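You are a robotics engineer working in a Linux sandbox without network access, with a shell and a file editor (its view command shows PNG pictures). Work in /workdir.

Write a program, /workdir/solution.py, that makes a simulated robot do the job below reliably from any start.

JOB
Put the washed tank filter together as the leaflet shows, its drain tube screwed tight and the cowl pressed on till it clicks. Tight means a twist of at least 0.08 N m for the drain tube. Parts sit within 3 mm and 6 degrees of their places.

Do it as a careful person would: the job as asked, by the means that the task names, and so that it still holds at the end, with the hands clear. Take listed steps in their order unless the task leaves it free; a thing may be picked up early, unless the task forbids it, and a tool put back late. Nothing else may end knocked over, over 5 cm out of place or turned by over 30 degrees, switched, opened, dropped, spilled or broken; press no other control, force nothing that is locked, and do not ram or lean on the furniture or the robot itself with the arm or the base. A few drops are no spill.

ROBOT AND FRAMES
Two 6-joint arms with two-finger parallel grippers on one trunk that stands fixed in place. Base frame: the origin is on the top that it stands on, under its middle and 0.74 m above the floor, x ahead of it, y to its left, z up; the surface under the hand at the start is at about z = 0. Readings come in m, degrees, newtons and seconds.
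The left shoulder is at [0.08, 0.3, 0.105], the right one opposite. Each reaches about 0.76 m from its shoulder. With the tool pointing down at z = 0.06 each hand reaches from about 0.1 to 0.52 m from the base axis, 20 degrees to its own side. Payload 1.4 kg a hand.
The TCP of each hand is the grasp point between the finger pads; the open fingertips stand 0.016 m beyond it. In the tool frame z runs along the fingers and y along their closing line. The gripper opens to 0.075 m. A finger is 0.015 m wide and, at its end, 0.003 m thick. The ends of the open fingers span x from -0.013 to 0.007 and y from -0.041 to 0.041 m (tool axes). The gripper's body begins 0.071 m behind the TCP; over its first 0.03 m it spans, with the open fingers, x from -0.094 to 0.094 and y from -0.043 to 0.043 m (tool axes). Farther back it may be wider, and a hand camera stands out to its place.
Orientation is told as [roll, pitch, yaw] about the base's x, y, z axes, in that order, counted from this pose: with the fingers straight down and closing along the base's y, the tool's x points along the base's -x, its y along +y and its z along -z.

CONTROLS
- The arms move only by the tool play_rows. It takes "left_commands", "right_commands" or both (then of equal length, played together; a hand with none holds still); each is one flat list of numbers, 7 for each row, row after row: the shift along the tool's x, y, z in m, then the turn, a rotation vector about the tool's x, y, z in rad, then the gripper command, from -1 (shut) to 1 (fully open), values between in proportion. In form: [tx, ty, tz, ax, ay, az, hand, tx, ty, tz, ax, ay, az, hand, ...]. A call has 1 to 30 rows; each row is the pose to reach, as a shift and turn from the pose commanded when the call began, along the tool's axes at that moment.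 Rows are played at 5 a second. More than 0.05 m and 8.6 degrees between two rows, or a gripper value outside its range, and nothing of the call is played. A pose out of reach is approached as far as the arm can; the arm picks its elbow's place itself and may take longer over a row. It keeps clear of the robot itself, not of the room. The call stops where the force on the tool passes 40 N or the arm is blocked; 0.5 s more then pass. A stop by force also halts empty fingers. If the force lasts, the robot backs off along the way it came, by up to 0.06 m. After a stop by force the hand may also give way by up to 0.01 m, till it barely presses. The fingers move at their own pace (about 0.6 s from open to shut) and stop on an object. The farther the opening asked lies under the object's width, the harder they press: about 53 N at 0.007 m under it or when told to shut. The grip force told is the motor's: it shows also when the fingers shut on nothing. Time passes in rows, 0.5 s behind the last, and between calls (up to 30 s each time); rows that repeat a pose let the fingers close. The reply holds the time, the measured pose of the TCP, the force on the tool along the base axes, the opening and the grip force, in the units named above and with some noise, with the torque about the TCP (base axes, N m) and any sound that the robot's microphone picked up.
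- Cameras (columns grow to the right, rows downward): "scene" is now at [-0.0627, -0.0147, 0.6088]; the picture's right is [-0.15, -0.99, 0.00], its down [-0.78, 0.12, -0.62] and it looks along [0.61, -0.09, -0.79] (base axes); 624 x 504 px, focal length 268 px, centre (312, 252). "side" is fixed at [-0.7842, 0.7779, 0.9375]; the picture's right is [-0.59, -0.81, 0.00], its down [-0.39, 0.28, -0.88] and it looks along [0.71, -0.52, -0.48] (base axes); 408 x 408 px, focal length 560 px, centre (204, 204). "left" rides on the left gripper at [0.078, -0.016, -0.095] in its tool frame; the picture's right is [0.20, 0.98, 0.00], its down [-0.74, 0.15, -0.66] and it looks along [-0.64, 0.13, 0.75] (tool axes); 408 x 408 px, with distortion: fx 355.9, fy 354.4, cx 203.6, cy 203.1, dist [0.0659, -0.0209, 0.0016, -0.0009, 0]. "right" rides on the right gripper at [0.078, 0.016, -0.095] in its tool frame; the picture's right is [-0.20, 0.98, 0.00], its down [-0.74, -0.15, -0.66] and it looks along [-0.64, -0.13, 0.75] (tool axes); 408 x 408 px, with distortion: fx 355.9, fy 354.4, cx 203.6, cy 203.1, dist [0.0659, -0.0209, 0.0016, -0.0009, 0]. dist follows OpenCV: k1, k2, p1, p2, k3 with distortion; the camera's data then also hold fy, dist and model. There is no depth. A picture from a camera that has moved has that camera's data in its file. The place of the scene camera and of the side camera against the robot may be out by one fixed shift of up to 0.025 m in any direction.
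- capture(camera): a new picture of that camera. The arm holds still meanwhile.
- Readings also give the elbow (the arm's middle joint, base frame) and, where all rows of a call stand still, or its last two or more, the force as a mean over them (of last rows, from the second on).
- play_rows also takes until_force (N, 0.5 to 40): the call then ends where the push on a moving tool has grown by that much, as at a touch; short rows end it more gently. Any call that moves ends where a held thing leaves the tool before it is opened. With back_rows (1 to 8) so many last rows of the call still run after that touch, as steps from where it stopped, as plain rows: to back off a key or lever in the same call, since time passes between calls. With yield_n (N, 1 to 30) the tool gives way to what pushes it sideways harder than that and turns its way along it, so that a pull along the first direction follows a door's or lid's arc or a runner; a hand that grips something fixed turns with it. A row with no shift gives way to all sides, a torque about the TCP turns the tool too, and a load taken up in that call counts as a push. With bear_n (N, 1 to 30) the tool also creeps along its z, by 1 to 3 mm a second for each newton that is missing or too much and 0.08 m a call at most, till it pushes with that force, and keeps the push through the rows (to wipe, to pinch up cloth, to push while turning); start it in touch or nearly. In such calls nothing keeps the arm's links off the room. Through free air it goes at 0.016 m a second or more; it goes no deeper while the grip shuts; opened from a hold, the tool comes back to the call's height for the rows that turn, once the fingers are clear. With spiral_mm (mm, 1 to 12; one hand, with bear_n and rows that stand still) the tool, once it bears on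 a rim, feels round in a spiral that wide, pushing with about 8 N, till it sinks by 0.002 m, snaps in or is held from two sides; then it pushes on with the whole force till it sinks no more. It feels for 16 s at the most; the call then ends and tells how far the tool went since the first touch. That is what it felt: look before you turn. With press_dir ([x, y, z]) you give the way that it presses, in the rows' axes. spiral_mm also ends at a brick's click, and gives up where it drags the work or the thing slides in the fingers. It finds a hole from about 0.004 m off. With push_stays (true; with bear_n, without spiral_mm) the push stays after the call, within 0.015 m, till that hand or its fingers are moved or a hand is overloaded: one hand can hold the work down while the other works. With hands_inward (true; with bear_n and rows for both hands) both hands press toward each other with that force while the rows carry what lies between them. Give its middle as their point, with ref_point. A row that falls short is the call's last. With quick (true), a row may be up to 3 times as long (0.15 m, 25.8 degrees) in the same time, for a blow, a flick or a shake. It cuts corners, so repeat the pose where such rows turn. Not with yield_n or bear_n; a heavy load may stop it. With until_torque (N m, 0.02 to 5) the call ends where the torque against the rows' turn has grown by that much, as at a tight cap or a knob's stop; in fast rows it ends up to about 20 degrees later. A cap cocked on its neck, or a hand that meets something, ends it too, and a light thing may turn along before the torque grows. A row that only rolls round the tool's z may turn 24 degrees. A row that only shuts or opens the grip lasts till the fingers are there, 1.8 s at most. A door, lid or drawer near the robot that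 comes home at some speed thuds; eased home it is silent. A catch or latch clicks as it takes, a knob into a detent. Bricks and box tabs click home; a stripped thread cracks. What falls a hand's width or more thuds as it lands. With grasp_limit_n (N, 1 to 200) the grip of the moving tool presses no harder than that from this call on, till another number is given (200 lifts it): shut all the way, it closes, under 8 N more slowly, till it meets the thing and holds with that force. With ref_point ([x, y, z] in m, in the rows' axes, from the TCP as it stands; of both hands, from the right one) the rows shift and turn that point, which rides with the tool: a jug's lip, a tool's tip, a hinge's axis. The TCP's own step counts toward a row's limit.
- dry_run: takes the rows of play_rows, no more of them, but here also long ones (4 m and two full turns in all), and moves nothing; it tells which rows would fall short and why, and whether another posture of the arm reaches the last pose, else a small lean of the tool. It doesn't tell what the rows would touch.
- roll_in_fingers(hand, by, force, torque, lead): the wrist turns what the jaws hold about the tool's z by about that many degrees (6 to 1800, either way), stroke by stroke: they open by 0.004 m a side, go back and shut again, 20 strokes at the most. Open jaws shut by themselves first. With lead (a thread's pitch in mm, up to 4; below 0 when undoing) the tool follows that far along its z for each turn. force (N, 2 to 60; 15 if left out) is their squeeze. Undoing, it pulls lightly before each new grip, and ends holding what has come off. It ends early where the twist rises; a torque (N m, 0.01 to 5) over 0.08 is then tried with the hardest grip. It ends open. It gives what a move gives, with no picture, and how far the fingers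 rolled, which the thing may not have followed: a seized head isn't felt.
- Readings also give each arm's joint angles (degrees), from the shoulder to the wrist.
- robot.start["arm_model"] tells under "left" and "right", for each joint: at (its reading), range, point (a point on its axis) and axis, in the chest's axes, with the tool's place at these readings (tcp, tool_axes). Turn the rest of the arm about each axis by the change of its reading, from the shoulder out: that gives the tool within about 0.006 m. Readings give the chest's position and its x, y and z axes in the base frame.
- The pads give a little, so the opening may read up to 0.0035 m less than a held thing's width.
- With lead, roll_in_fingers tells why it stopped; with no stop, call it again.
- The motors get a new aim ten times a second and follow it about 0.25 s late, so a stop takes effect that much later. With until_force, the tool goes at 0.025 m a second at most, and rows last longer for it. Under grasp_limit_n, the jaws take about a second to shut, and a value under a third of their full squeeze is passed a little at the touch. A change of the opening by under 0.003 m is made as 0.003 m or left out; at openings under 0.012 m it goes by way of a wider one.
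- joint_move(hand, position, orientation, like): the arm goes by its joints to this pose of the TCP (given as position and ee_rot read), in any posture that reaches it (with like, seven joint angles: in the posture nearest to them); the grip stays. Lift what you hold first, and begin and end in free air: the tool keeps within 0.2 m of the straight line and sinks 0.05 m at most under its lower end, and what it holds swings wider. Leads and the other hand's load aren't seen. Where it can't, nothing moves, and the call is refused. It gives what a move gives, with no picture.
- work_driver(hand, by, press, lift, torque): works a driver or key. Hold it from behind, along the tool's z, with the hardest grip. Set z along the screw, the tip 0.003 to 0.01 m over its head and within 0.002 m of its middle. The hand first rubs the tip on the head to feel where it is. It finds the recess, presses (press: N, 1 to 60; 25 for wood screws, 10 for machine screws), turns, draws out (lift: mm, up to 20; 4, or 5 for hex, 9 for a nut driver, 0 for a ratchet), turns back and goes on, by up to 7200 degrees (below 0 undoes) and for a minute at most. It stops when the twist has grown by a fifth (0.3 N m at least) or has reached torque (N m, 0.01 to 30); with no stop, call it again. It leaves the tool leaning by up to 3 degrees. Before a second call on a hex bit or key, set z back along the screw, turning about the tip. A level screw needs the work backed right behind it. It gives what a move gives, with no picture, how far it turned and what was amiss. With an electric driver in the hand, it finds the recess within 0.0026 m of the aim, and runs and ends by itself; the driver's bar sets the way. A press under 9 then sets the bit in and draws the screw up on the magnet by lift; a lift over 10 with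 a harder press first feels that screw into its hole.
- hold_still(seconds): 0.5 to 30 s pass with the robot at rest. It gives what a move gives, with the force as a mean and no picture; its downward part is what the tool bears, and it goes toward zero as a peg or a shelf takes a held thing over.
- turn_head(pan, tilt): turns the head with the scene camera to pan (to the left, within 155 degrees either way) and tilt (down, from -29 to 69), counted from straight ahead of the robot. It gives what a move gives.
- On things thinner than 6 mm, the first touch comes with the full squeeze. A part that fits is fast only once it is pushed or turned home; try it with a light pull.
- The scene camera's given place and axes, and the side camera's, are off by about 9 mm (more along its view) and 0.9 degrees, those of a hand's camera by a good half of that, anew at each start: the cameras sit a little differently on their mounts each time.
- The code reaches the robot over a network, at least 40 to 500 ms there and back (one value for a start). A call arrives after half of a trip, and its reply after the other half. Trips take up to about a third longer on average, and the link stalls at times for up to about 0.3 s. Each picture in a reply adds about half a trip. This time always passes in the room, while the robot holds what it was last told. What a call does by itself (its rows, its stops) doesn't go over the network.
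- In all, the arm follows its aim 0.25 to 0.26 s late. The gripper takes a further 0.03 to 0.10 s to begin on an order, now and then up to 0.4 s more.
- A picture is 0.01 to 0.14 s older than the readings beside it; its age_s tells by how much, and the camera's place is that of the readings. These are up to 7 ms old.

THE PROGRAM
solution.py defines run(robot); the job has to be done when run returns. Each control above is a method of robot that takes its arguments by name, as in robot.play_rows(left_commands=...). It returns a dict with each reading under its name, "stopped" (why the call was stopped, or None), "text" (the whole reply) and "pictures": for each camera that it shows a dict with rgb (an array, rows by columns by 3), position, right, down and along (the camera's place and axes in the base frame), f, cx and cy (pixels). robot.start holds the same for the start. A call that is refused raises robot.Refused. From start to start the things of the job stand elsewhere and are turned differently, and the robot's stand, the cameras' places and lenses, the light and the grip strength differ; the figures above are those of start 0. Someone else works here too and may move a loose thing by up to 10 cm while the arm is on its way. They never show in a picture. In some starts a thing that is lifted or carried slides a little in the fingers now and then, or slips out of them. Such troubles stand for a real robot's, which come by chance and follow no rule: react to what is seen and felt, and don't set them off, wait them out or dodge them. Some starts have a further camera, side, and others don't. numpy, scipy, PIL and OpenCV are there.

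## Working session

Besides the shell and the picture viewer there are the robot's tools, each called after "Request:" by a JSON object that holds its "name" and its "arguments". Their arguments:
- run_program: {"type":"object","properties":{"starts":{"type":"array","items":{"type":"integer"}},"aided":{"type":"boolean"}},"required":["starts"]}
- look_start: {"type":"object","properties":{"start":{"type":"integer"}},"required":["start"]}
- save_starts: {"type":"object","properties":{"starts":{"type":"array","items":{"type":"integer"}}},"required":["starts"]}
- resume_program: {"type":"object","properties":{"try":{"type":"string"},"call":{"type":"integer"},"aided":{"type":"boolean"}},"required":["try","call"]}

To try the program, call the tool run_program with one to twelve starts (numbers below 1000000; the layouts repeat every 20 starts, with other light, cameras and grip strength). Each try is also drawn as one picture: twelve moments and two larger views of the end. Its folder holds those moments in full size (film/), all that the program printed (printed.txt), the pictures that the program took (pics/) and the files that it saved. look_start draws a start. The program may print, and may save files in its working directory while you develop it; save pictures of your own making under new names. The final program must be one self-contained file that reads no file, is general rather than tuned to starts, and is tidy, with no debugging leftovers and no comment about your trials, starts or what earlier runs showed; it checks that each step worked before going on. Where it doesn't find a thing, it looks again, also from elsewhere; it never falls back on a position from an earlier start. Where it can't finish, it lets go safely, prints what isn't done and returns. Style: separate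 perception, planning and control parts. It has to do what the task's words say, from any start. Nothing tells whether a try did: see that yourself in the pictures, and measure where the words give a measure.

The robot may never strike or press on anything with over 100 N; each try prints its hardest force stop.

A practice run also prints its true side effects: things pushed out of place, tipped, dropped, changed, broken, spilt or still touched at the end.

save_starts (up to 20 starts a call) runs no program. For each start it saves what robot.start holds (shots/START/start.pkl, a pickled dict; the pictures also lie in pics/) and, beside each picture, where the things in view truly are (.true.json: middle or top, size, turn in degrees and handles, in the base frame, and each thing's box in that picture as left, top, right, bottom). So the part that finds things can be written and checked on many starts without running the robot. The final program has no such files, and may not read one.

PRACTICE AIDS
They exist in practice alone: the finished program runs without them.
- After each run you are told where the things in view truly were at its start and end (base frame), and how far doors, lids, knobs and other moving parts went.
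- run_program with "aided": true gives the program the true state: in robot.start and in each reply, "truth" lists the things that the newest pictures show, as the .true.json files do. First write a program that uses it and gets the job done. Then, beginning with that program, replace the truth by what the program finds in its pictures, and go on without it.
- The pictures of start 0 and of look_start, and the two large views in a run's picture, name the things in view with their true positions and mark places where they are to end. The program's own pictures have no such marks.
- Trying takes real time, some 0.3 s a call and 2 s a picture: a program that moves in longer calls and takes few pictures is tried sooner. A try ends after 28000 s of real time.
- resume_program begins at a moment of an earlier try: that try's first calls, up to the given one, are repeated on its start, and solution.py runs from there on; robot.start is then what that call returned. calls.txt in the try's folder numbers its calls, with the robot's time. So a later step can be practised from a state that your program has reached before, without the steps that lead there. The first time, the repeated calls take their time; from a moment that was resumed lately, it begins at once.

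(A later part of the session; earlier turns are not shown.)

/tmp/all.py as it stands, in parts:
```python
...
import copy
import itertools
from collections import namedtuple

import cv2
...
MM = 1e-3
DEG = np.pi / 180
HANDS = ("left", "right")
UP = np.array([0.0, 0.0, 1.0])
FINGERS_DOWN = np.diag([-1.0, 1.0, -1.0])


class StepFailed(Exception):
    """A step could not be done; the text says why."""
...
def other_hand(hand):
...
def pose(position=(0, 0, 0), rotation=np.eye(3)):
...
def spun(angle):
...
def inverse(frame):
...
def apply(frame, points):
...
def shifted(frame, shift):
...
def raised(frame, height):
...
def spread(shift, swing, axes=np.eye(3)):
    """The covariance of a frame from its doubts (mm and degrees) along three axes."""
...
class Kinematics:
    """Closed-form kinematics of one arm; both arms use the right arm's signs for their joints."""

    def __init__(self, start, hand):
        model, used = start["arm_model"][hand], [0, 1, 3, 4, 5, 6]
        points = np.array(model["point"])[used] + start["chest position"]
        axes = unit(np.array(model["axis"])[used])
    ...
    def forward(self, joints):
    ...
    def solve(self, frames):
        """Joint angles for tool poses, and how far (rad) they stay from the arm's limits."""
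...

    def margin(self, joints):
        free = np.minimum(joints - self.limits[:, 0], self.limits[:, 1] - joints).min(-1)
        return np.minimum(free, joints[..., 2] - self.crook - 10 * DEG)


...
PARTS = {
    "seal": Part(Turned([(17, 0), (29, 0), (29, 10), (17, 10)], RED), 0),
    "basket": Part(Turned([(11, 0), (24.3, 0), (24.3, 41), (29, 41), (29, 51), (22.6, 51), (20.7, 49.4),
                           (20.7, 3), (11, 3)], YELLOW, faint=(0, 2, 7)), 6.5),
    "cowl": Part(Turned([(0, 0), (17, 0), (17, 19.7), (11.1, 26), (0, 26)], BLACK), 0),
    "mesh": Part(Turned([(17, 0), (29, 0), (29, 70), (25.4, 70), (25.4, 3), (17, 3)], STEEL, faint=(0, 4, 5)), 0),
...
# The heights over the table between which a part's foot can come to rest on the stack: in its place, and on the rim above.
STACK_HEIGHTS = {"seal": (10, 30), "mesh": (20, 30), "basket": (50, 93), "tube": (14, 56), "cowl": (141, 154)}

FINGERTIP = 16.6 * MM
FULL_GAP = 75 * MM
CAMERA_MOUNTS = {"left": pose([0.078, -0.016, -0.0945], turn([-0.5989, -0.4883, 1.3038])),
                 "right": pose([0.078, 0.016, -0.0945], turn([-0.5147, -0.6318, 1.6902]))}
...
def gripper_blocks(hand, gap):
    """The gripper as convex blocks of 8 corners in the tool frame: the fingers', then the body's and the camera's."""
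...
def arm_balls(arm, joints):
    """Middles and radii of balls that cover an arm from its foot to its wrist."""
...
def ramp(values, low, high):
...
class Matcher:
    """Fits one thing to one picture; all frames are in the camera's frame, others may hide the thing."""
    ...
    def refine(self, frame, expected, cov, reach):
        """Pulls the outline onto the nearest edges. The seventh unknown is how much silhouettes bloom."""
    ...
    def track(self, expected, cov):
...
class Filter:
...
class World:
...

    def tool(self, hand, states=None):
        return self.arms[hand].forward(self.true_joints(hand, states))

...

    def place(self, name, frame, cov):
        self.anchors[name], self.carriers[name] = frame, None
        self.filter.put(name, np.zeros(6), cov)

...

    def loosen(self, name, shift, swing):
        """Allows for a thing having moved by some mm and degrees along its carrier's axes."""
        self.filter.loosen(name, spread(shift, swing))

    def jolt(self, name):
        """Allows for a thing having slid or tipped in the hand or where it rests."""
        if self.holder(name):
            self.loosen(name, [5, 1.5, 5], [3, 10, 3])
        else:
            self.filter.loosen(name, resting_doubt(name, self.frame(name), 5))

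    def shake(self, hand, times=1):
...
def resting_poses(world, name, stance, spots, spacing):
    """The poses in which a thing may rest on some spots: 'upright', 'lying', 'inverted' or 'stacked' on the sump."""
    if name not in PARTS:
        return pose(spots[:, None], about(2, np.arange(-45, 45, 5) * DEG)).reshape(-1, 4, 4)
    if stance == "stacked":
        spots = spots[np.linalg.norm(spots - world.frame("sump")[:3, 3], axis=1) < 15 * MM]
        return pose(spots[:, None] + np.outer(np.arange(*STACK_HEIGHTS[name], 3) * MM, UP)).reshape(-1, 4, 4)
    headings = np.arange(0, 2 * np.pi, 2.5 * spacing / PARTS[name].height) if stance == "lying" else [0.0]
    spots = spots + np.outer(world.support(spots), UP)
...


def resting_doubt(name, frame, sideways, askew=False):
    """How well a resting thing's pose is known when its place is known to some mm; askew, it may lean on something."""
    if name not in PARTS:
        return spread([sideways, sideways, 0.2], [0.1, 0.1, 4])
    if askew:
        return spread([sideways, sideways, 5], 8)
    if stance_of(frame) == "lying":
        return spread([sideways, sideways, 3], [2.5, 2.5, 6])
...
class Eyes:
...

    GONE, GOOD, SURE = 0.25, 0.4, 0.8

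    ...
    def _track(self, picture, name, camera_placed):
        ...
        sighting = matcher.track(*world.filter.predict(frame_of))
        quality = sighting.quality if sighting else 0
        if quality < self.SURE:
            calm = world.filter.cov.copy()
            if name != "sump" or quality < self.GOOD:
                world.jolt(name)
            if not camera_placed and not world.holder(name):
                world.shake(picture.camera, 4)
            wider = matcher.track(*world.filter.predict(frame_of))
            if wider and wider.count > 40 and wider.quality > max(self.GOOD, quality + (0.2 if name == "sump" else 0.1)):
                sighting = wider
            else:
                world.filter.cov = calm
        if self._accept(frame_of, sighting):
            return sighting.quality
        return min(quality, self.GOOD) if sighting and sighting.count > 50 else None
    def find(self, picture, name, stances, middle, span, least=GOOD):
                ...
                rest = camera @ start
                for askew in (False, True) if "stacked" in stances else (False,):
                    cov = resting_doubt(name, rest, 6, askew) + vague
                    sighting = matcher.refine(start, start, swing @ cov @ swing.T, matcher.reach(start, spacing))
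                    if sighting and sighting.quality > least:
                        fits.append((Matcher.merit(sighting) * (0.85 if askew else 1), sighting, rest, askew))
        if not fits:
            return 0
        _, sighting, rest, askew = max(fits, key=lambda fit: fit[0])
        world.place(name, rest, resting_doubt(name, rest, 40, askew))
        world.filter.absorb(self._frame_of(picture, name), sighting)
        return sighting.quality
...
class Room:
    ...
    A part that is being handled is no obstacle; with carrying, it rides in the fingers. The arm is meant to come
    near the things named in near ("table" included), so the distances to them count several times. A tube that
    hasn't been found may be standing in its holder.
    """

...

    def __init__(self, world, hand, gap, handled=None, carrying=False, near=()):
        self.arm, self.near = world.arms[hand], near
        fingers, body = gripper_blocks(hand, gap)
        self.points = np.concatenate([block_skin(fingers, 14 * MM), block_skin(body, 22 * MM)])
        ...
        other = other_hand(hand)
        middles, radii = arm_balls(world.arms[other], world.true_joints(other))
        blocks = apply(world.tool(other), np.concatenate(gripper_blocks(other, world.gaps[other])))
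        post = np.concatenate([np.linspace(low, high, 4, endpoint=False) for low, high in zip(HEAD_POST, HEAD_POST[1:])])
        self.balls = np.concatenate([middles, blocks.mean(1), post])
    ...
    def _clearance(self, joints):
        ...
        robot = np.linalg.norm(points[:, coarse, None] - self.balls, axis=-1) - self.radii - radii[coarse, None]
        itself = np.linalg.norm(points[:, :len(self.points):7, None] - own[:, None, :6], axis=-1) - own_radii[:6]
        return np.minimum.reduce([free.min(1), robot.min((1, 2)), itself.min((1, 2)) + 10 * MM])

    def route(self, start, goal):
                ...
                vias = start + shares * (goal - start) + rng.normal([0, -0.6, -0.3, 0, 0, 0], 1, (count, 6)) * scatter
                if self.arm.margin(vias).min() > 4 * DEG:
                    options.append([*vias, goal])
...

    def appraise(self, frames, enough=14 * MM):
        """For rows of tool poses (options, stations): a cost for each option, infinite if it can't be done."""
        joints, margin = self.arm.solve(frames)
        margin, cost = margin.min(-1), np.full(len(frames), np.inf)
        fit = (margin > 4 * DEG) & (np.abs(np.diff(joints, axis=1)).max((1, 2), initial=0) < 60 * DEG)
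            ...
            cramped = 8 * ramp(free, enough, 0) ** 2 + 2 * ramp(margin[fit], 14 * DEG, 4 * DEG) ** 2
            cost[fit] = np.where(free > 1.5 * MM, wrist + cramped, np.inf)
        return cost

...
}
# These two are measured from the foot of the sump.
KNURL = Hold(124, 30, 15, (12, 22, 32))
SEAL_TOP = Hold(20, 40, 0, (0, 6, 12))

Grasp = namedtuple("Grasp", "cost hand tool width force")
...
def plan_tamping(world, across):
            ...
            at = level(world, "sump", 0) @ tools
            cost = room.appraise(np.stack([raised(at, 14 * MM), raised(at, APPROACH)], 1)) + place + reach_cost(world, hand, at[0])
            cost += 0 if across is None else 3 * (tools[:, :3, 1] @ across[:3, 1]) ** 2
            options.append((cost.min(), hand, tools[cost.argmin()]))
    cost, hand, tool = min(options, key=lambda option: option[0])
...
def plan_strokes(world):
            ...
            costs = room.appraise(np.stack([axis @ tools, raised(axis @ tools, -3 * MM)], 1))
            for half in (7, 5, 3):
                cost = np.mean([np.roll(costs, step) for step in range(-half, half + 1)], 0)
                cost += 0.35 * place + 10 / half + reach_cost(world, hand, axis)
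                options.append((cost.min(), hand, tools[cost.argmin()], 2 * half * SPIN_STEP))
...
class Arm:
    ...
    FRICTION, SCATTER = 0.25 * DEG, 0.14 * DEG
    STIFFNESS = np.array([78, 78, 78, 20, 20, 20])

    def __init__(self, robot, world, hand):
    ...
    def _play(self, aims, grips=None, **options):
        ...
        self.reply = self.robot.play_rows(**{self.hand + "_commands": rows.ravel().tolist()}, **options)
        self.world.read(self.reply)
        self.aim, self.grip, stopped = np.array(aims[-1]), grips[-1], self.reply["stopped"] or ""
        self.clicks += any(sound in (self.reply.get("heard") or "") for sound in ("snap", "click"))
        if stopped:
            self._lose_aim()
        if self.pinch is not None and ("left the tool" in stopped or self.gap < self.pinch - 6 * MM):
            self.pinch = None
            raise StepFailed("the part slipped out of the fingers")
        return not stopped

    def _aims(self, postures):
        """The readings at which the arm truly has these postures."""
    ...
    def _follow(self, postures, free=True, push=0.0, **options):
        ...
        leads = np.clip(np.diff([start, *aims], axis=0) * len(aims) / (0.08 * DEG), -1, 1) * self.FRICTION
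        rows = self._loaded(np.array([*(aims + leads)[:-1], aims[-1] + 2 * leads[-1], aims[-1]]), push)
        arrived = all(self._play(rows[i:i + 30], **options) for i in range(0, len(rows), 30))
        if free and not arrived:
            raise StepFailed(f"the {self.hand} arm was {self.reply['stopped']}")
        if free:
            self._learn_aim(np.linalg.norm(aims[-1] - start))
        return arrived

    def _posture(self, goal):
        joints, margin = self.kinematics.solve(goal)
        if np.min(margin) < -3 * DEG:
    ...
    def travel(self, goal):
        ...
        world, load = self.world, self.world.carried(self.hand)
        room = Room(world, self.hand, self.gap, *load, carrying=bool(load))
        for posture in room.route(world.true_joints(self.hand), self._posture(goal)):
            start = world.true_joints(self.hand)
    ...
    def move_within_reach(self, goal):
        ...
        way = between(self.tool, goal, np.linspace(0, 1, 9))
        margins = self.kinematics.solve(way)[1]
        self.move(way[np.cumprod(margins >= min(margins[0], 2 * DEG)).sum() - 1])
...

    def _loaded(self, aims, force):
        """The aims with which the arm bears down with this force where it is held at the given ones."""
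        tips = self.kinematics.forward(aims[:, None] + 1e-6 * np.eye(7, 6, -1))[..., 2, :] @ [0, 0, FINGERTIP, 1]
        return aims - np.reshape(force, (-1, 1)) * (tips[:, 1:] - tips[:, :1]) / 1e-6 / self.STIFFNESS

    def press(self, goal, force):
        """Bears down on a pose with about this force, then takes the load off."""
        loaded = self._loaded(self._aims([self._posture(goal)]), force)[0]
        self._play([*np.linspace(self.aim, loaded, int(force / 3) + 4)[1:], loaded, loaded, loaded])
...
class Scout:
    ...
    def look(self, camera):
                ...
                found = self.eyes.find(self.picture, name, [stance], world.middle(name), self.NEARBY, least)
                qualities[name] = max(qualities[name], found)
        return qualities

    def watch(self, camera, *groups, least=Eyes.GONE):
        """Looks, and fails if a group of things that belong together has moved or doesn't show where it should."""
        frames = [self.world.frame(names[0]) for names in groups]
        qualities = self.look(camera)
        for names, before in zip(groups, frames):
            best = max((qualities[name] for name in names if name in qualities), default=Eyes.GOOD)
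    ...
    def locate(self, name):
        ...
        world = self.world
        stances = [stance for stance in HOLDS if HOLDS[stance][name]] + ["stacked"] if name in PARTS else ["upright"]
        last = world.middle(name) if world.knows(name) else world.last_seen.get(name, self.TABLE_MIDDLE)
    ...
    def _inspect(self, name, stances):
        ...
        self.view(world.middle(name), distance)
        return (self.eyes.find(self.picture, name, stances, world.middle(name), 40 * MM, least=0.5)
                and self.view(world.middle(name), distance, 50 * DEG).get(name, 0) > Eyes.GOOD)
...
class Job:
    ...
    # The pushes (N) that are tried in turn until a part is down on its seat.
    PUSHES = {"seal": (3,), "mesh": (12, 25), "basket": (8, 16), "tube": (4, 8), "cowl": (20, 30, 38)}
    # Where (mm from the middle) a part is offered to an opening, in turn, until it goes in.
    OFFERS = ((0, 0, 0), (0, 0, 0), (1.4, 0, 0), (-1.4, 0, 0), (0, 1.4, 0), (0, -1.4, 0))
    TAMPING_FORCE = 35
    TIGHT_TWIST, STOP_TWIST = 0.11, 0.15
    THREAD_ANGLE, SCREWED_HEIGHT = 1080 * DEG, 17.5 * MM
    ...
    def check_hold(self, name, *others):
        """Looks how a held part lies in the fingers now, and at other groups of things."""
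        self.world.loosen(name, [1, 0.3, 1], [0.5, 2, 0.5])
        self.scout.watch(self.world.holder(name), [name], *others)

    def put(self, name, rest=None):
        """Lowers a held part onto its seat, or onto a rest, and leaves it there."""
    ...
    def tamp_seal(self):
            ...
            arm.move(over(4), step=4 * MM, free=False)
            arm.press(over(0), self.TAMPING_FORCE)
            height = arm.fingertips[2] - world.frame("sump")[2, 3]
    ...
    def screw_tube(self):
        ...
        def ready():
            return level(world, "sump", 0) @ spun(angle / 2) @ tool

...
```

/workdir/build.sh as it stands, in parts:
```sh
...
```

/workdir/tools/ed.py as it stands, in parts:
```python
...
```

View /tmp/s.png

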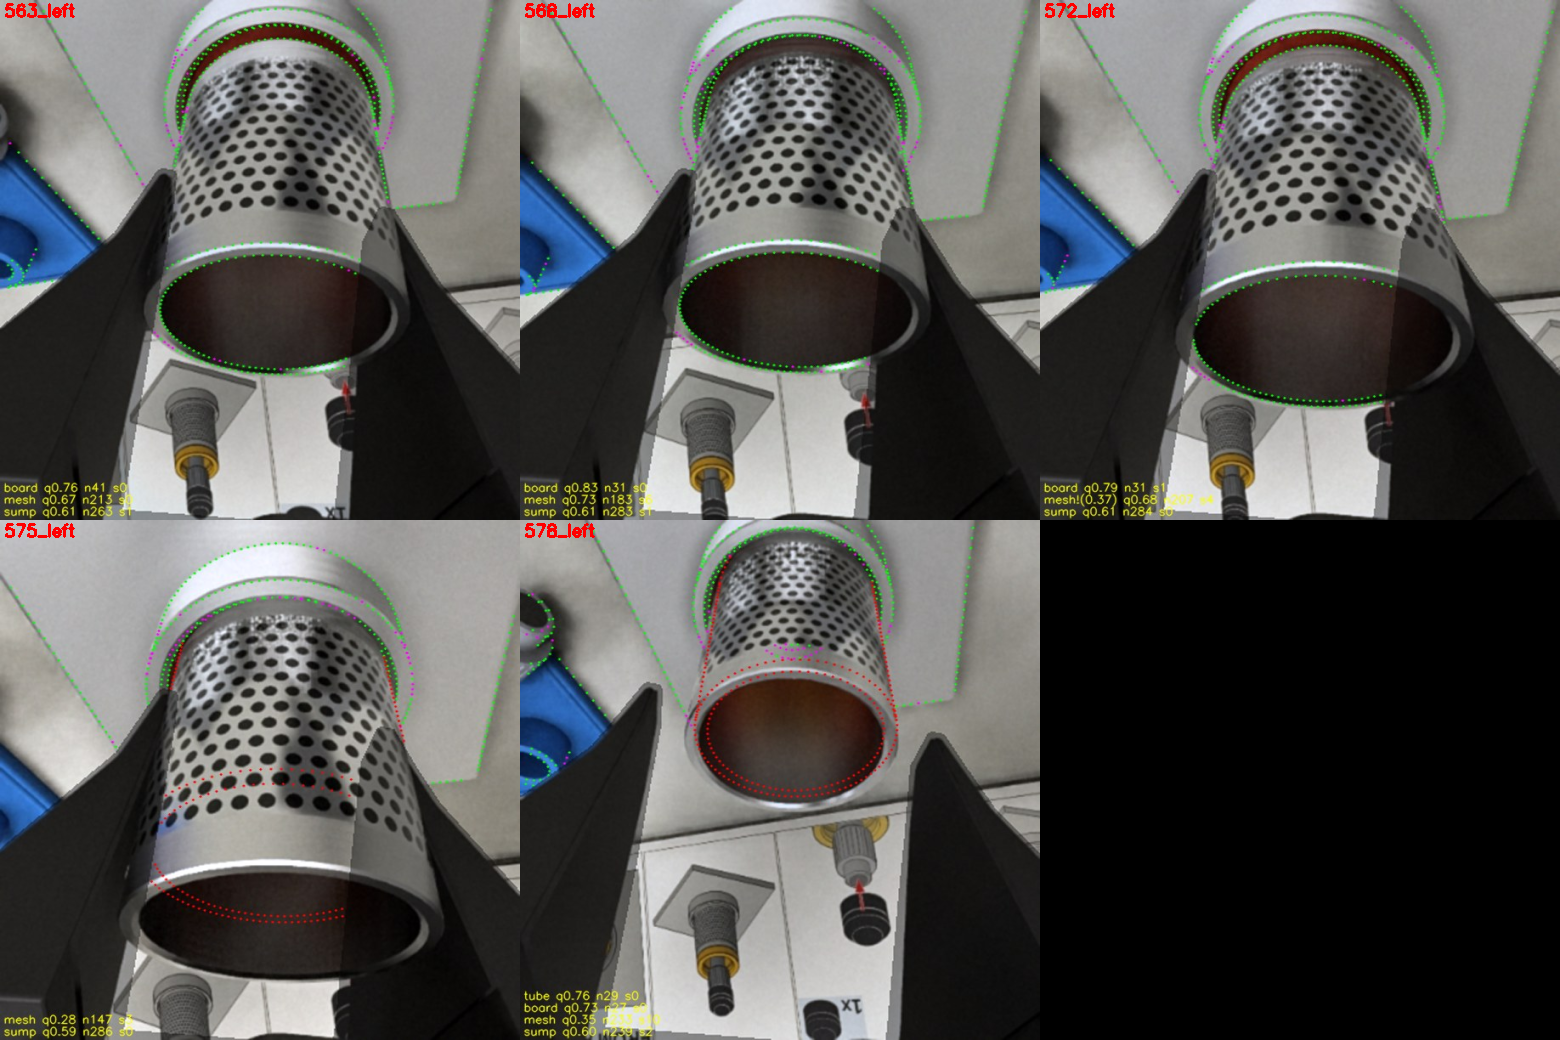

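```bash
cd /workdir && cp -r src /tmp/src_before024 && cat > /tmp/e.py <<'EOF'
exec(open('/workdir/tools/ed.py').read())
# 1 rows that fall short; loaded aims live in Kinematics
sub(1, "import itertools\n", "import itertools\nimport re\n")
sub(1, '''    """Closed-form kinematics of one arm; both arms use the right arm's signs for their joints."""

''', '''    """Closed-form kinematics of one arm; both arms use the right arm's signs for their joints."""

    STIFFNESS = np.array([78, 78, 78, 20, 20, 20])

''')
sub(1, '''    def margin(self, joints):
''', '''    def loaded(self, joints, force):
        """The aims with which the soft arm bears down with this force where it is held at rows of joint angles."""
        tips = self.forward(joints[:, None] + 1e-6 * np.eye(7, 6, -1))[..., 2, :] @ [0, 0, FINGERTIP, 1]
        return joints - force * (tips[:, 1:] - tips[:, :1]) / 1e-6 / self.STIFFNESS

    def margin(self, joints):
''')
sub(1, '''FINGERS_DOWN = np.diag([-1.0, 1.0, -1.0])
''', '''FINGERS_DOWN = np.diag([-1.0, 1.0, -1.0])
FINGERTIP = 16.6 * MM
FULL_GAP = 75 * MM
''')
sub(2, '''FINGERTIP = 16.6 * MM
FULL_GAP = 75 * MM
''', '')
sub(5, '''    STIFFNESS = np.array([78, 78, 78, 20, 20, 20])
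''', '')
sub(5, '''    def _loaded(self, aims, force):
        """The aims with which the arm bears down with this force where it is held at the given ones."""
        tips = self.kinematics.forward(aims[:, None] + 1e-6 * np.eye(7, 6, -1))[..., 2, :] @ [0, 0, FINGERTIP, 1]
        return aims - np.reshape(force, (-1, 1)) * (tips[:, 1:] - tips[:, :1]) / 1e-6 / self.STIFFNESS

''', '')
sub(5, "rows = self._loaded(np.array(", "rows = self.kinematics.loaded(np.array(")
sub(5, "loaded = self._loaded(self._aims", "loaded = self.kinematics.loaded(self._aims")
sub(5, '''        self.world.read(self.reply)
        self.aim, self.grip, stopped = np.array(aims[-1]), grips[-1], self.reply["stopped"] or ""
        self.clicks += any(sound in (self.reply.get("heard") or "") for sound in ("snap", "click"))
        if stopped:
            self._lose_aim()
''', '''        self.world.read(self.reply)
        self.clicks += any(sound in (self.reply.get("heard") or "") for sound in ("snap", "click"))
        stopped, short = self.reply["stopped"] or "", re.search(r"out of reach.*?row (\\d+)", self.reply["text"])
        self.grip = grips[-1]
        if stopped:
            self._lose_aim()
        elif short:
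            self.aim, self.aim_doubt = np.array([self.aim, *aims][int(short[1]) - 1]), (3 * DEG) ** 2
        else:
            self.aim = np.array(aims[-1])
''')
sub(5, "        return not stopped\n", "        return not (stopped or short)\n")
sub(5, '''        if free and not arrived:
            raise StepFailed(f"the {self.hand} arm was {self.reply['stopped']}")
        if free:
            self._learn_aim(np.linalg.norm(aims[-1] - start))
''', '''        if free:
            self._learn_aim(np.linalg.norm(aims[-1] - start))
        if free and not arrived:
            raise StepFailed(f"the {self.hand} arm was {self.reply['stopped'] or 'at the end of its reach'}")
''')
# limits apply to readings
sub(3, '''    def tool(self, hand, states=None):
''', '''    def solve(self, hand, frames):
        """True joint angles for tool poses, and how far (rad) their readings stay from the arm's limits."""
        joints, margin = self.arms[hand].solve(frames)
        readings = joints - self.filter.get((hand, "offset"))
        return joints, np.where(margin > -1, self.arms[hand].margin(readings), -1.0)

    def tool(self, hand, states=None):
''')
sub(5, "joints, margin = self.kinematics.solve(goal)", "joints, margin = self.world.solve(self.hand, goal)")
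sub(5, "margins = self.kinematics.solve(way)[1]", "margins = self.world.solve(self.hand, way)[1]")
# 2/3 Room
sub(4, '''    near the things named in near ("table" included), so the distances to them count several times. A tube that
    hasn't been found may be standing in its holder.
''', '''    near the things named in near ("table" included), so the distances to them count several times. A tube that
    hasn't been found may be standing in its holder. The other arm is parked unless its posture is given.
''')
sub(4, '''carrying=False, near=()):
        self.arm, self.near = world.arms[hand], near
''', '''carrying=False, near=(), other_posture=None):
        self.world, self.hand, self.arm, self.near = world, hand, world.arms[hand], near
''')
sub(4, '''        middles, radii = arm_balls(world.arms[other], world.true_joints(other))
        blocks = apply(world.tool(other), np.concatenate(gripper_blocks(other, world.gaps[other])))
''', '''        if other_posture is None:
            other_posture = world.solve(other, parking_pose(world, other))[0]
        middles, radii = arm_balls(world.arms[other], other_posture)
        blocks = apply(world.arms[other].forward(other_posture), np.concatenate(gripper_blocks(other, world.gaps[other])))
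''')
sub(4, '''        itself = np.linalg.norm(points[:, :len(self.points):7, None] - own[:, None, :6], axis=-1) - own_radii[:6]
        return np.minimum.reduce([free.min(1), robot.min((1, 2)), itself.min((1, 2)) + 10 * MM])
''', '''        return np.minimum.reduce([free.min(1), robot.min((1, 2)), self.own_clearance(joints)])

    def own_clearance(self, joints):
        """How far the gripper stays from its own shoulder and upper arm at rows of joint angles."""
        middles, radii = arm_balls(self.arm, joints)
        points = apply(self.arm.forward(joints), self.points[::7])
        return (np.linalg.norm(points[:, :, None] - middles[:, None, :6], axis=-1) - radii[:6]).min((1, 2)) + 10 * MM
''')
sub(4, "if self.arm.margin(vias).min() > 4 * DEG:", "if self.arm.margin(vias).min() > 7 * DEG:")
sub(4, '''    def appraise(self, frames, enough=14 * MM):
        """For rows of tool poses (options, stations): a cost for each option, infinite if it can't be done."""
        joints, margin = self.arm.solve(frames)
''', '''    def appraise(self, frames, enough=14 * MM, push=0):
        """For rows of tool poses (options, stations): a cost for each option, infinite if it can't be done.

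        At the first station the arm should be able to bear down with the push.
        """
        joints, margin = self.world.solve(self.hand, frames)
''')
sub(4, '''            cost[fit] = np.where(free > 1.5 * MM, wrist + cramped, np.inf)
''', '''            if push:
                aims = self.arm.loaded(joints[fit, 0], push)
                cramped += 6 * ramp(self.own_clearance(aims), 6 * MM, -10 * MM) + 6 * ramp(self.arm.margin(aims), 4 * DEG, 0)
            cost[fit] = np.where(free > 1.5 * MM, wrist + cramped, np.inf)
''')
sub(5, '''        room = Room(world, self.hand, self.gap, *load, carrying=bool(load))
''', '''        room = Room(world, self.hand, self.gap, *load, carrying=bool(load),
                    other_posture=world.true_joints(other_hand(self.hand)))
''')
sub(4, '''SEAL_TOP = Hold(20, 40, 0, (0, 6, 12))
''', '''SEAL_TOP = Hold(20, 40, 35, (0, 6, 12))
''')
sub(4, "# These two are measured from the foot of the sump.", "# These two are measured from the foot of the sump; on the seal, the force is a push.")
sub(4, '''            cost = room.appraise(np.stack([raised(at, 14 * MM), raised(at, APPROACH)], 1)) + place + reach_cost(world, hand, at[0])
            cost += 0 if across is None else 3 * (tools[:, :3, 1] @ across[:3, 1]) ** 2
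''', '''            cost = room.appraise(np.stack([raised(at, 14 * MM), raised(at, APPROACH)], 1), push=1.3 * SEAL_TOP.force)
            cost += place + reach_cost(world, hand, at[0])
            cost += 0 if across is None else 3 * (tools[:, :3, 1] @ across[:3, 1]) ** 2
''')
sub(6, "    TAMPING_FORCE = 35\n", "")
sub(6, "arm.press(over(0), self.TAMPING_FORCE)", "arm.press(over(0), SEAL_TOP.force)")
# strokes: approach in the middle of the stroke
sub(4, '''            for half in (7, 5, 3):
                cost = np.mean([np.roll(costs, step) for step in range(-half, half + 1)], 0)
''', '''            approach = room.appraise(backed(axis @ tools, APPROACH)[:, None])
            for half in (7, 5, 3):
                cost = np.mean([approach, *(np.roll(costs, step) for step in range(-half, half + 1))], 0)
''')
sub(6, "return level(world, \"sump\", 0) @ spun(angle / 2) @ tool", "return level(world, \"sump\", 0) @ tool")
# 4 pushes and a part that slides in the fingers
sub(6, '"mesh": (12, 25), "basket": (8, 16)', '"mesh": (6, 10), "basket": (6, 10)')
sub(6, '''            world.loosen(name, [1, 0.3, 1], [0.5, 2, 0.5])
            scout.look(arm.hand)
            if self.is_down(name, 2 * MM):
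''', '''            world.displace(name, UP * max(0, seat().frame[2, 3] - world.frame(name)[2, 3] - 2 * MM))
            world.loosen(name, [1, 0.3, 1], [0.5, 2, 0.5])
            scout.look(arm.hand)
            if self.is_down(name, 2 * MM):
''')
sub(3, '''    def loosen(self, name, shift, swing):
''', '''    def displace(self, name, shift):
        """Takes a thing to have slid on its carrier by a shift along the base's axes."""
        self.anchors[name] = shifted(self.anchors[name], shift @ self._carrier_frame(self.carriers[name], None)[:3, :3])

    def loosen(self, name, shift, swing):
''')
sub(3, '''    def jolt(self, name):
        """Allows for a thing having slid or tipped in the hand or where it rests."""
        if self.holder(name):
            self.loosen(name, [5, 1.5, 5], [3, 10, 3])
        else:
            self.filter.loosen(name, resting_doubt(name, self.frame(name), 5))
''', '''    def jolt(self, name, slide):
        """Allows for a thing having slid by some mm, or tipped, in the hand or where it rests."""
        if self.holder(name):
            self.loosen(name, [slide, 1.5, slide], [3, 10, 3])
        else:
            self.filter.loosen(name, resting_doubt(name, self.frame(name), slide))
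''')
sub(3, '''        quality = sighting.quality if sighting else 0
        if quality < self.SURE:
            calm = world.filter.cov.copy()
            if name != "sump" or quality < self.GOOD:
                world.jolt(name)
            if not camera_placed and not world.holder(name):
                world.shake(picture.camera, 4)
            wider = matcher.track(*world.filter.predict(frame_of))
            if wider and wider.count > 40 and wider.quality > max(self.GOOD, quality + (0.2 if name == "sump" else 0.1)):
                sighting = wider
            else:
                world.filter.cov = calm
        if self._accept(frame_of, sighting):
''', '''        quality, calm = sighting.quality if sighting else 0, world.filter.cov.copy()
        for slide, enough in ((5, self.SURE), (12, self.FAIR if world.holder(name) else 0)):
            if quality >= enough:
                break
            kept, world.filter.cov = world.filter.cov, calm.copy()
            if name != "sump" or quality < self.GOOD:
                world.jolt(name, slide)
            if not camera_placed and not world.holder(name):
                world.shake(picture.camera, 4)
            wider = matcher.track(*world.filter.predict(frame_of))
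            if wider and wider.count > 40 and wider.quality > max(self.GOOD, quality + (0.2 if name == "sump" else 0.1)):
                sighting, quality = wider, wider.quality
                if wider.surprise > 12 and not world.carriers[name]:
                    world.jolt(name, 50)
            else:
                world.filter.cov = kept
        if self._accept(frame_of, sighting):
''')
sub(3, "GONE, GOOD, SURE = 0.25, 0.4, 0.8", "GONE, GOOD, FAIR, SURE = 0.25, 0.4, 0.5, 0.8")
# 6 stacked parts
sub(3, '''    """The poses in which a thing may rest on some spots: 'upright', 'lying', 'inverted' or 'stacked' on the sump."""
''', '''    """The poses in which a thing may rest on some spots.

    It is 'upright', 'lying' or 'inverted' on the table, 'stacked' on the sump's axis or 'perched' on the stack's rim.
    """
''')
sub(3, '''    if stance == "stacked":
        spots = spots[np.linalg.norm(spots - world.frame("sump")[:3, 3], axis=1) < 15 * MM]
        return pose(spots[:, None] + np.outer(np.arange(*STACK_HEIGHTS[name], 3) * MM, UP)).reshape(-1, 4, 4)
''', '''    if stance in ("stacked", "perched"):
        (low, high), axis = STACK_HEIGHTS[name], world.frame("sump")[:3, 3]
        spots = spots[np.linalg.norm(spots - axis, axis=1) < 25 * MM]
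        if stance == "perched" or not len(spots):
            return pose(spots + high * MM * UP)
        return pose(axis + np.outer(np.arange(low, high, 2) * MM, UP))
''')
sub(3, '''def resting_doubt(name, frame, sideways, askew=False):
    """How well a resting thing's pose is known when its place is known to some mm; askew, it may lean on something."""
    if name not in PARTS:
        return spread([sideways, sideways, 0.2], [0.1, 0.1, 4])
    if askew:
        return spread([sideways, sideways, 5], 8)
''', '''def resting_doubt(name, frame, sideways, stance=None):
    """How well a resting thing's pose is known when its place is known to some mm. A perched one may lean any way."""
    if name not in PARTS:
        return spread([sideways, sideways, 0.2], [0.1, 0.1, 4])
    if stance == "stacked":
        return spread([1, 1, 3], 1.5)
    if stance == "perched":
        return spread([sideways, sideways, 5], 8)
''')
sub(3, '''                for askew in (False, True) if "stacked" in stances else (False,):
                    cov = resting_doubt(name, rest, 6, askew) + vague
                    sighting = matcher.refine(start, start, swing @ cov @ swing.T, matcher.reach(start, spacing))
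                    if sighting and sighting.quality > least:
                        fits.append((Matcher.merit(sighting) * (0.85 if askew else 1), sighting, rest, askew))
        if not fits:
            return 0
        _, sighting, rest, askew = max(fits, key=lambda fit: fit[0])
        world.place(name, rest, resting_doubt(name, rest, 40, askew))
''', '''                for manner in {stance, "perched"} & {*stances}:
                    cov = resting_doubt(name, rest, 6, manner) + vague
                    sighting = matcher.refine(start, start, swing @ cov @ swing.T, matcher.reach(start, spacing))
                    if sighting and sighting.quality > least:
                        fits.append((Matcher.merit(sighting) * (0.85 if manner == "perched" else 1), sighting, rest, manner))
        if not fits:
            return 0
        _, sighting, rest, manner = max(fits, key=lambda fit: fit[0])
        world.place(name, rest, resting_doubt(name, rest, 40, manner), "sump" if manner == "stacked" else None)
''')
sub(3, '''    def place(self, name, frame, cov):
        self.anchors[name], self.carriers[name] = frame, None
''', '''    def place(self, name, frame, cov, carrier=None):
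        self.anchors[name], self.carriers[name] = inverse(self._carrier_frame(carrier, None)) @ frame, carrier
''')
sub(2, '''STACK_HEIGHTS = {"seal": (10, 30), "mesh": (20, 30), "basket": (50, 93), "tube": (14, 56), "cowl": (141, 154)}''',
 '''STACK_HEIGHTS = {"seal": (10, 28), "mesh": (20, 28), "basket": (50, 91), "tube": (14, 54), "cowl": (140, 153)}''')
sub(5, '''+ ["stacked"] if name in PARTS''', '''+ ["stacked", "perched"] if name in PARTS''')
sub(5, "40 * MM, least=0.5)", "40 * MM, least=Eyes.FAIR)")
sub(5, '''                qualities[name] = max(qualities[name], found)
        return qualities
''', '''                qualities[name] = max(qualities[name], found)
        for name in sorted(world.carried("sump"), key=lambda name: world.middle(name)[2])[-1:]:
            if camera in HANDS and qualities.get(name, 1) < Eyes.FAIR:
                least = max(Eyes.FAIR, qualities[name] + 0.15)
                found = self.eyes.find(self.picture, name, ["stacked"], world.middle(name), 10 * MM, least)
                qualities[name] = max(qualities[name], found)
        return qualities
''')
EOF
python3 /tmp/e.py && ./build.sh dev && cat tools/ld.py | head -20 && cat > tools/t_look.py <<'EOF'
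# t_look.py run:n...  replay Scout.look with the present code
exec(open('/workdir/tools/ld.py').read())
import sys,glob,os
os.chdir('/tmp')
class R:
    def capture(s,camera): return dict(pictures={camera:s.pic})
for spec in sys.argv[1:]:
    run,n=spec.split(':'); d,cam,pic=pickle.load(open(glob.glob(f'/workdir/runs/{run}*/w{int(n):03d}.pkl')[0],'rb'))
    w=thaw(d); r=R(); r.pic=pic; LOG['pic']=pic; LOG['n']=int(n); s=Scout(r,w,{}); s.look(cam)
EOF
python3 tools/t_look.py 023_start1:572 023_start1:575 023_start1:578 023_start1:583 023_start1:590 023_start1:595 | cut -c1-200
```

```text
import os
exec(compile(open('/workdir/dev/core.py').read()+open('/workdir/dev/hooks.py').read(),'/tmp/all.py','exec'))
open('/tmp/all.py','w').write(open('/workdir/dev/core.py').read()+open('/workdir/dev/hooks.py').read())
def sheet(ims,cols,path='/tmp/s.png'):
    h=max(i.shape[0] for i in ims); w=max(i.shape[1] for i in ims)
    ims=[np.pad(i,((0,h-i.shape[0]),(0,w-i.shape[1]),(0,0))) for i in ims]
    while len(ims)%cols: ims.append(np.zeros_like(ims[0]))
    cv2.imwrite(path,np.vstack([np.hstack(ims[i:i+cols]) for i in range(0,len(ims),cols)]))
def plot(x,y,title='',c=None,size=(260,240),line=False):
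    x,y=np.asarray(x,float),np.asarray(y,float); W,H=size; im=np.full((H,W,3),255,np.uint8)
    lo=np.array([x.min(),y.min()]); hi=np.array([x.max(),y.max()]); pad=(hi-lo)*.06+1e-9; lo-=pad; hi+=pad
    P=lambda a,b:(int(30+(a-lo[0])/(hi[0]-lo[0])*(W-34)),int(H-16-(b-lo[1])/(hi[1]-lo[1])*(H-32)))
    for k in (0,1):
        s=10**np.floor(np.log10((hi[k]-lo[k])/2.5)); s*=max(m for m in (1,2,5) if s*m<=(hi[k]-lo[k])/2.5)
        for v in np.arange(np.ceil(lo[k]/s)*s,hi[k],s):
            a,b=(P(v,lo[1]),P(v,hi[1])) if k==0 else (P(lo[0],v),P(hi[0],v))
            cv2.line(im,a,b,(120,)*3 if abs(v)<s/9 else (220,)*3); cv2.putText(im,'%.3g'%(round(v/s)*s),(a[0]-8,H-4) if k==0 else (0,a[1]+3),0,.33,(0,0,0),1,cv2.LINE_AA)
    for i in range(len(x)):
        col=(0,0,0) if c is None else [(255,0,0),(0,160,0),(0,0,255),(200,0,200),(0,160,200)][int(c[i])%5]
        cv2.circle(im,P(x[i],y[i]),2,col,-1,cv2.LINE_AA)
  #572 look left corr [-0.12 -0.18  0.12]: sump q0.61 n284 s0 | mesh!(0.37) q0.68 n207 s4 | board q0.79 n31 s1
       mesh on sump [ 0.24  0.41 29.73] axis [-2.94  1.65] in hand [ 9.61  0.32 39.2 ] axis [-0.17 -0.   -0.99]
  #575 look left corr [-0.33 -0.09 -0.23]: sump q0.59 n286 s0 | mesh q0.28 n147 s3
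       mesh on sump [-1.68  1.34  9.7 ] axis [ 0.71 -0.42] in hand [ 9.62  0.32 39.2 ] axis [-0.17 -0.   -0.99]
   #578 find mesh st in left span 0.01 -> q0.60 [179.63 179.6   23.02] axis [ 0.83 -0.41] (0.1s)
  #578 look left corr [0.65 0.03 0.03]: sump q0.60 n239 s2 | mesh q0.35 n233 s10 | board q0.73 n27 s0 | tube q0.76 n29 s0 | mesh* q0.60 n252 s0
       mesh on sump [-0.94  0.79 22.8 ] axis [ 0.83 -0.41] 
  #583 look left corr [-0.18 -1.73 -0.72]: basket!(0.01) q0.88 n259 s22
   #590 find mesh st in left span 0.01 -> q0.63 [180.44 179.43  22.98] axis [0.35 0.14] (0.0s)
  #590 look left corr [ 0.61 -0.4  -0.28]: sump q0.60 n268 s1 | board q0.86 n106 s0 | mesh q0.39 n196 s7 | mesh* q0.63 n232 s0
       mesh on sump [-0.18  0.67 22.76] axis [0.35 0.14] 
   #595 find mesh st in right span 0.01 -> q0.71 [178.31 178.6   24.39] axis [ 1.15 -0.48] (0.1s)
  #595 look right corr [-4.21 -1.47 -2.13]: sump q0.52 n206 s2 | mesh q0.23 n145 s1 | board q0.93 n15 s0 | tube q0.33 n36 s2 | mesh* q0.71 n162 s0
       mesh on sump [-1.72  0.24 24.18] axis [ 1.15 -0.48] 
```

```bash
cd /workdir && cat > /tmp/t.py <<'EOF'
exec(open('/workdir/tools/ld.py').read())
import glob
d,cam,pic=pickle.load(open('/workdir/runs/023_start1/w575.pkl','rb'))
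ims=[]
for slide,disp in ((0,0),(5,0),(12,0),(0,9),(5,9)):
    w=thaw(d); e=Eyes(w); p=e.open(cam,pic); DBG['draw']=[]
    w.displace('mesh',UP*disp*MM)
    if slide: w.jolt('mesh',slide)
    f=e._frame_of(p,'mesh'); m=e._matcher(p,'mesh',p.free); s=m.track(*w.filter.predict(f))
    print(slide,disp,s.quality,s.count,s.surprise,fmt(w.camera(p)@s.frame,level(w,'sump',0)))
    ims.append(overlay(p,1)[0])
sheet(ims,5)
EOF
python3 /tmp/t.py
```

```text
0 0 0.280316616644091 148 1.8498486298873473 [-1.65  1.28  9.1 ] axis [ 0.13 -0.52]
5 0 0.2776437934397563 199 10.295013941302633 [-5.41  1.59  4.74] axis [24.17 -7.  ]
12 0 0.34078429046028175 204 10.063179669312143 [-5.66  1.97  4.26] axis [25.36 -6.58]
0 9 0.7438924878253307 155 12.634637827652627 [-1.46  1.1  22.37] axis [-0.03 -0.52]
5 9 0.6781775577767706 160 0.4861975553425554 [-1.14  1.12 22.35] axis [ 1.6  -0.81]
```

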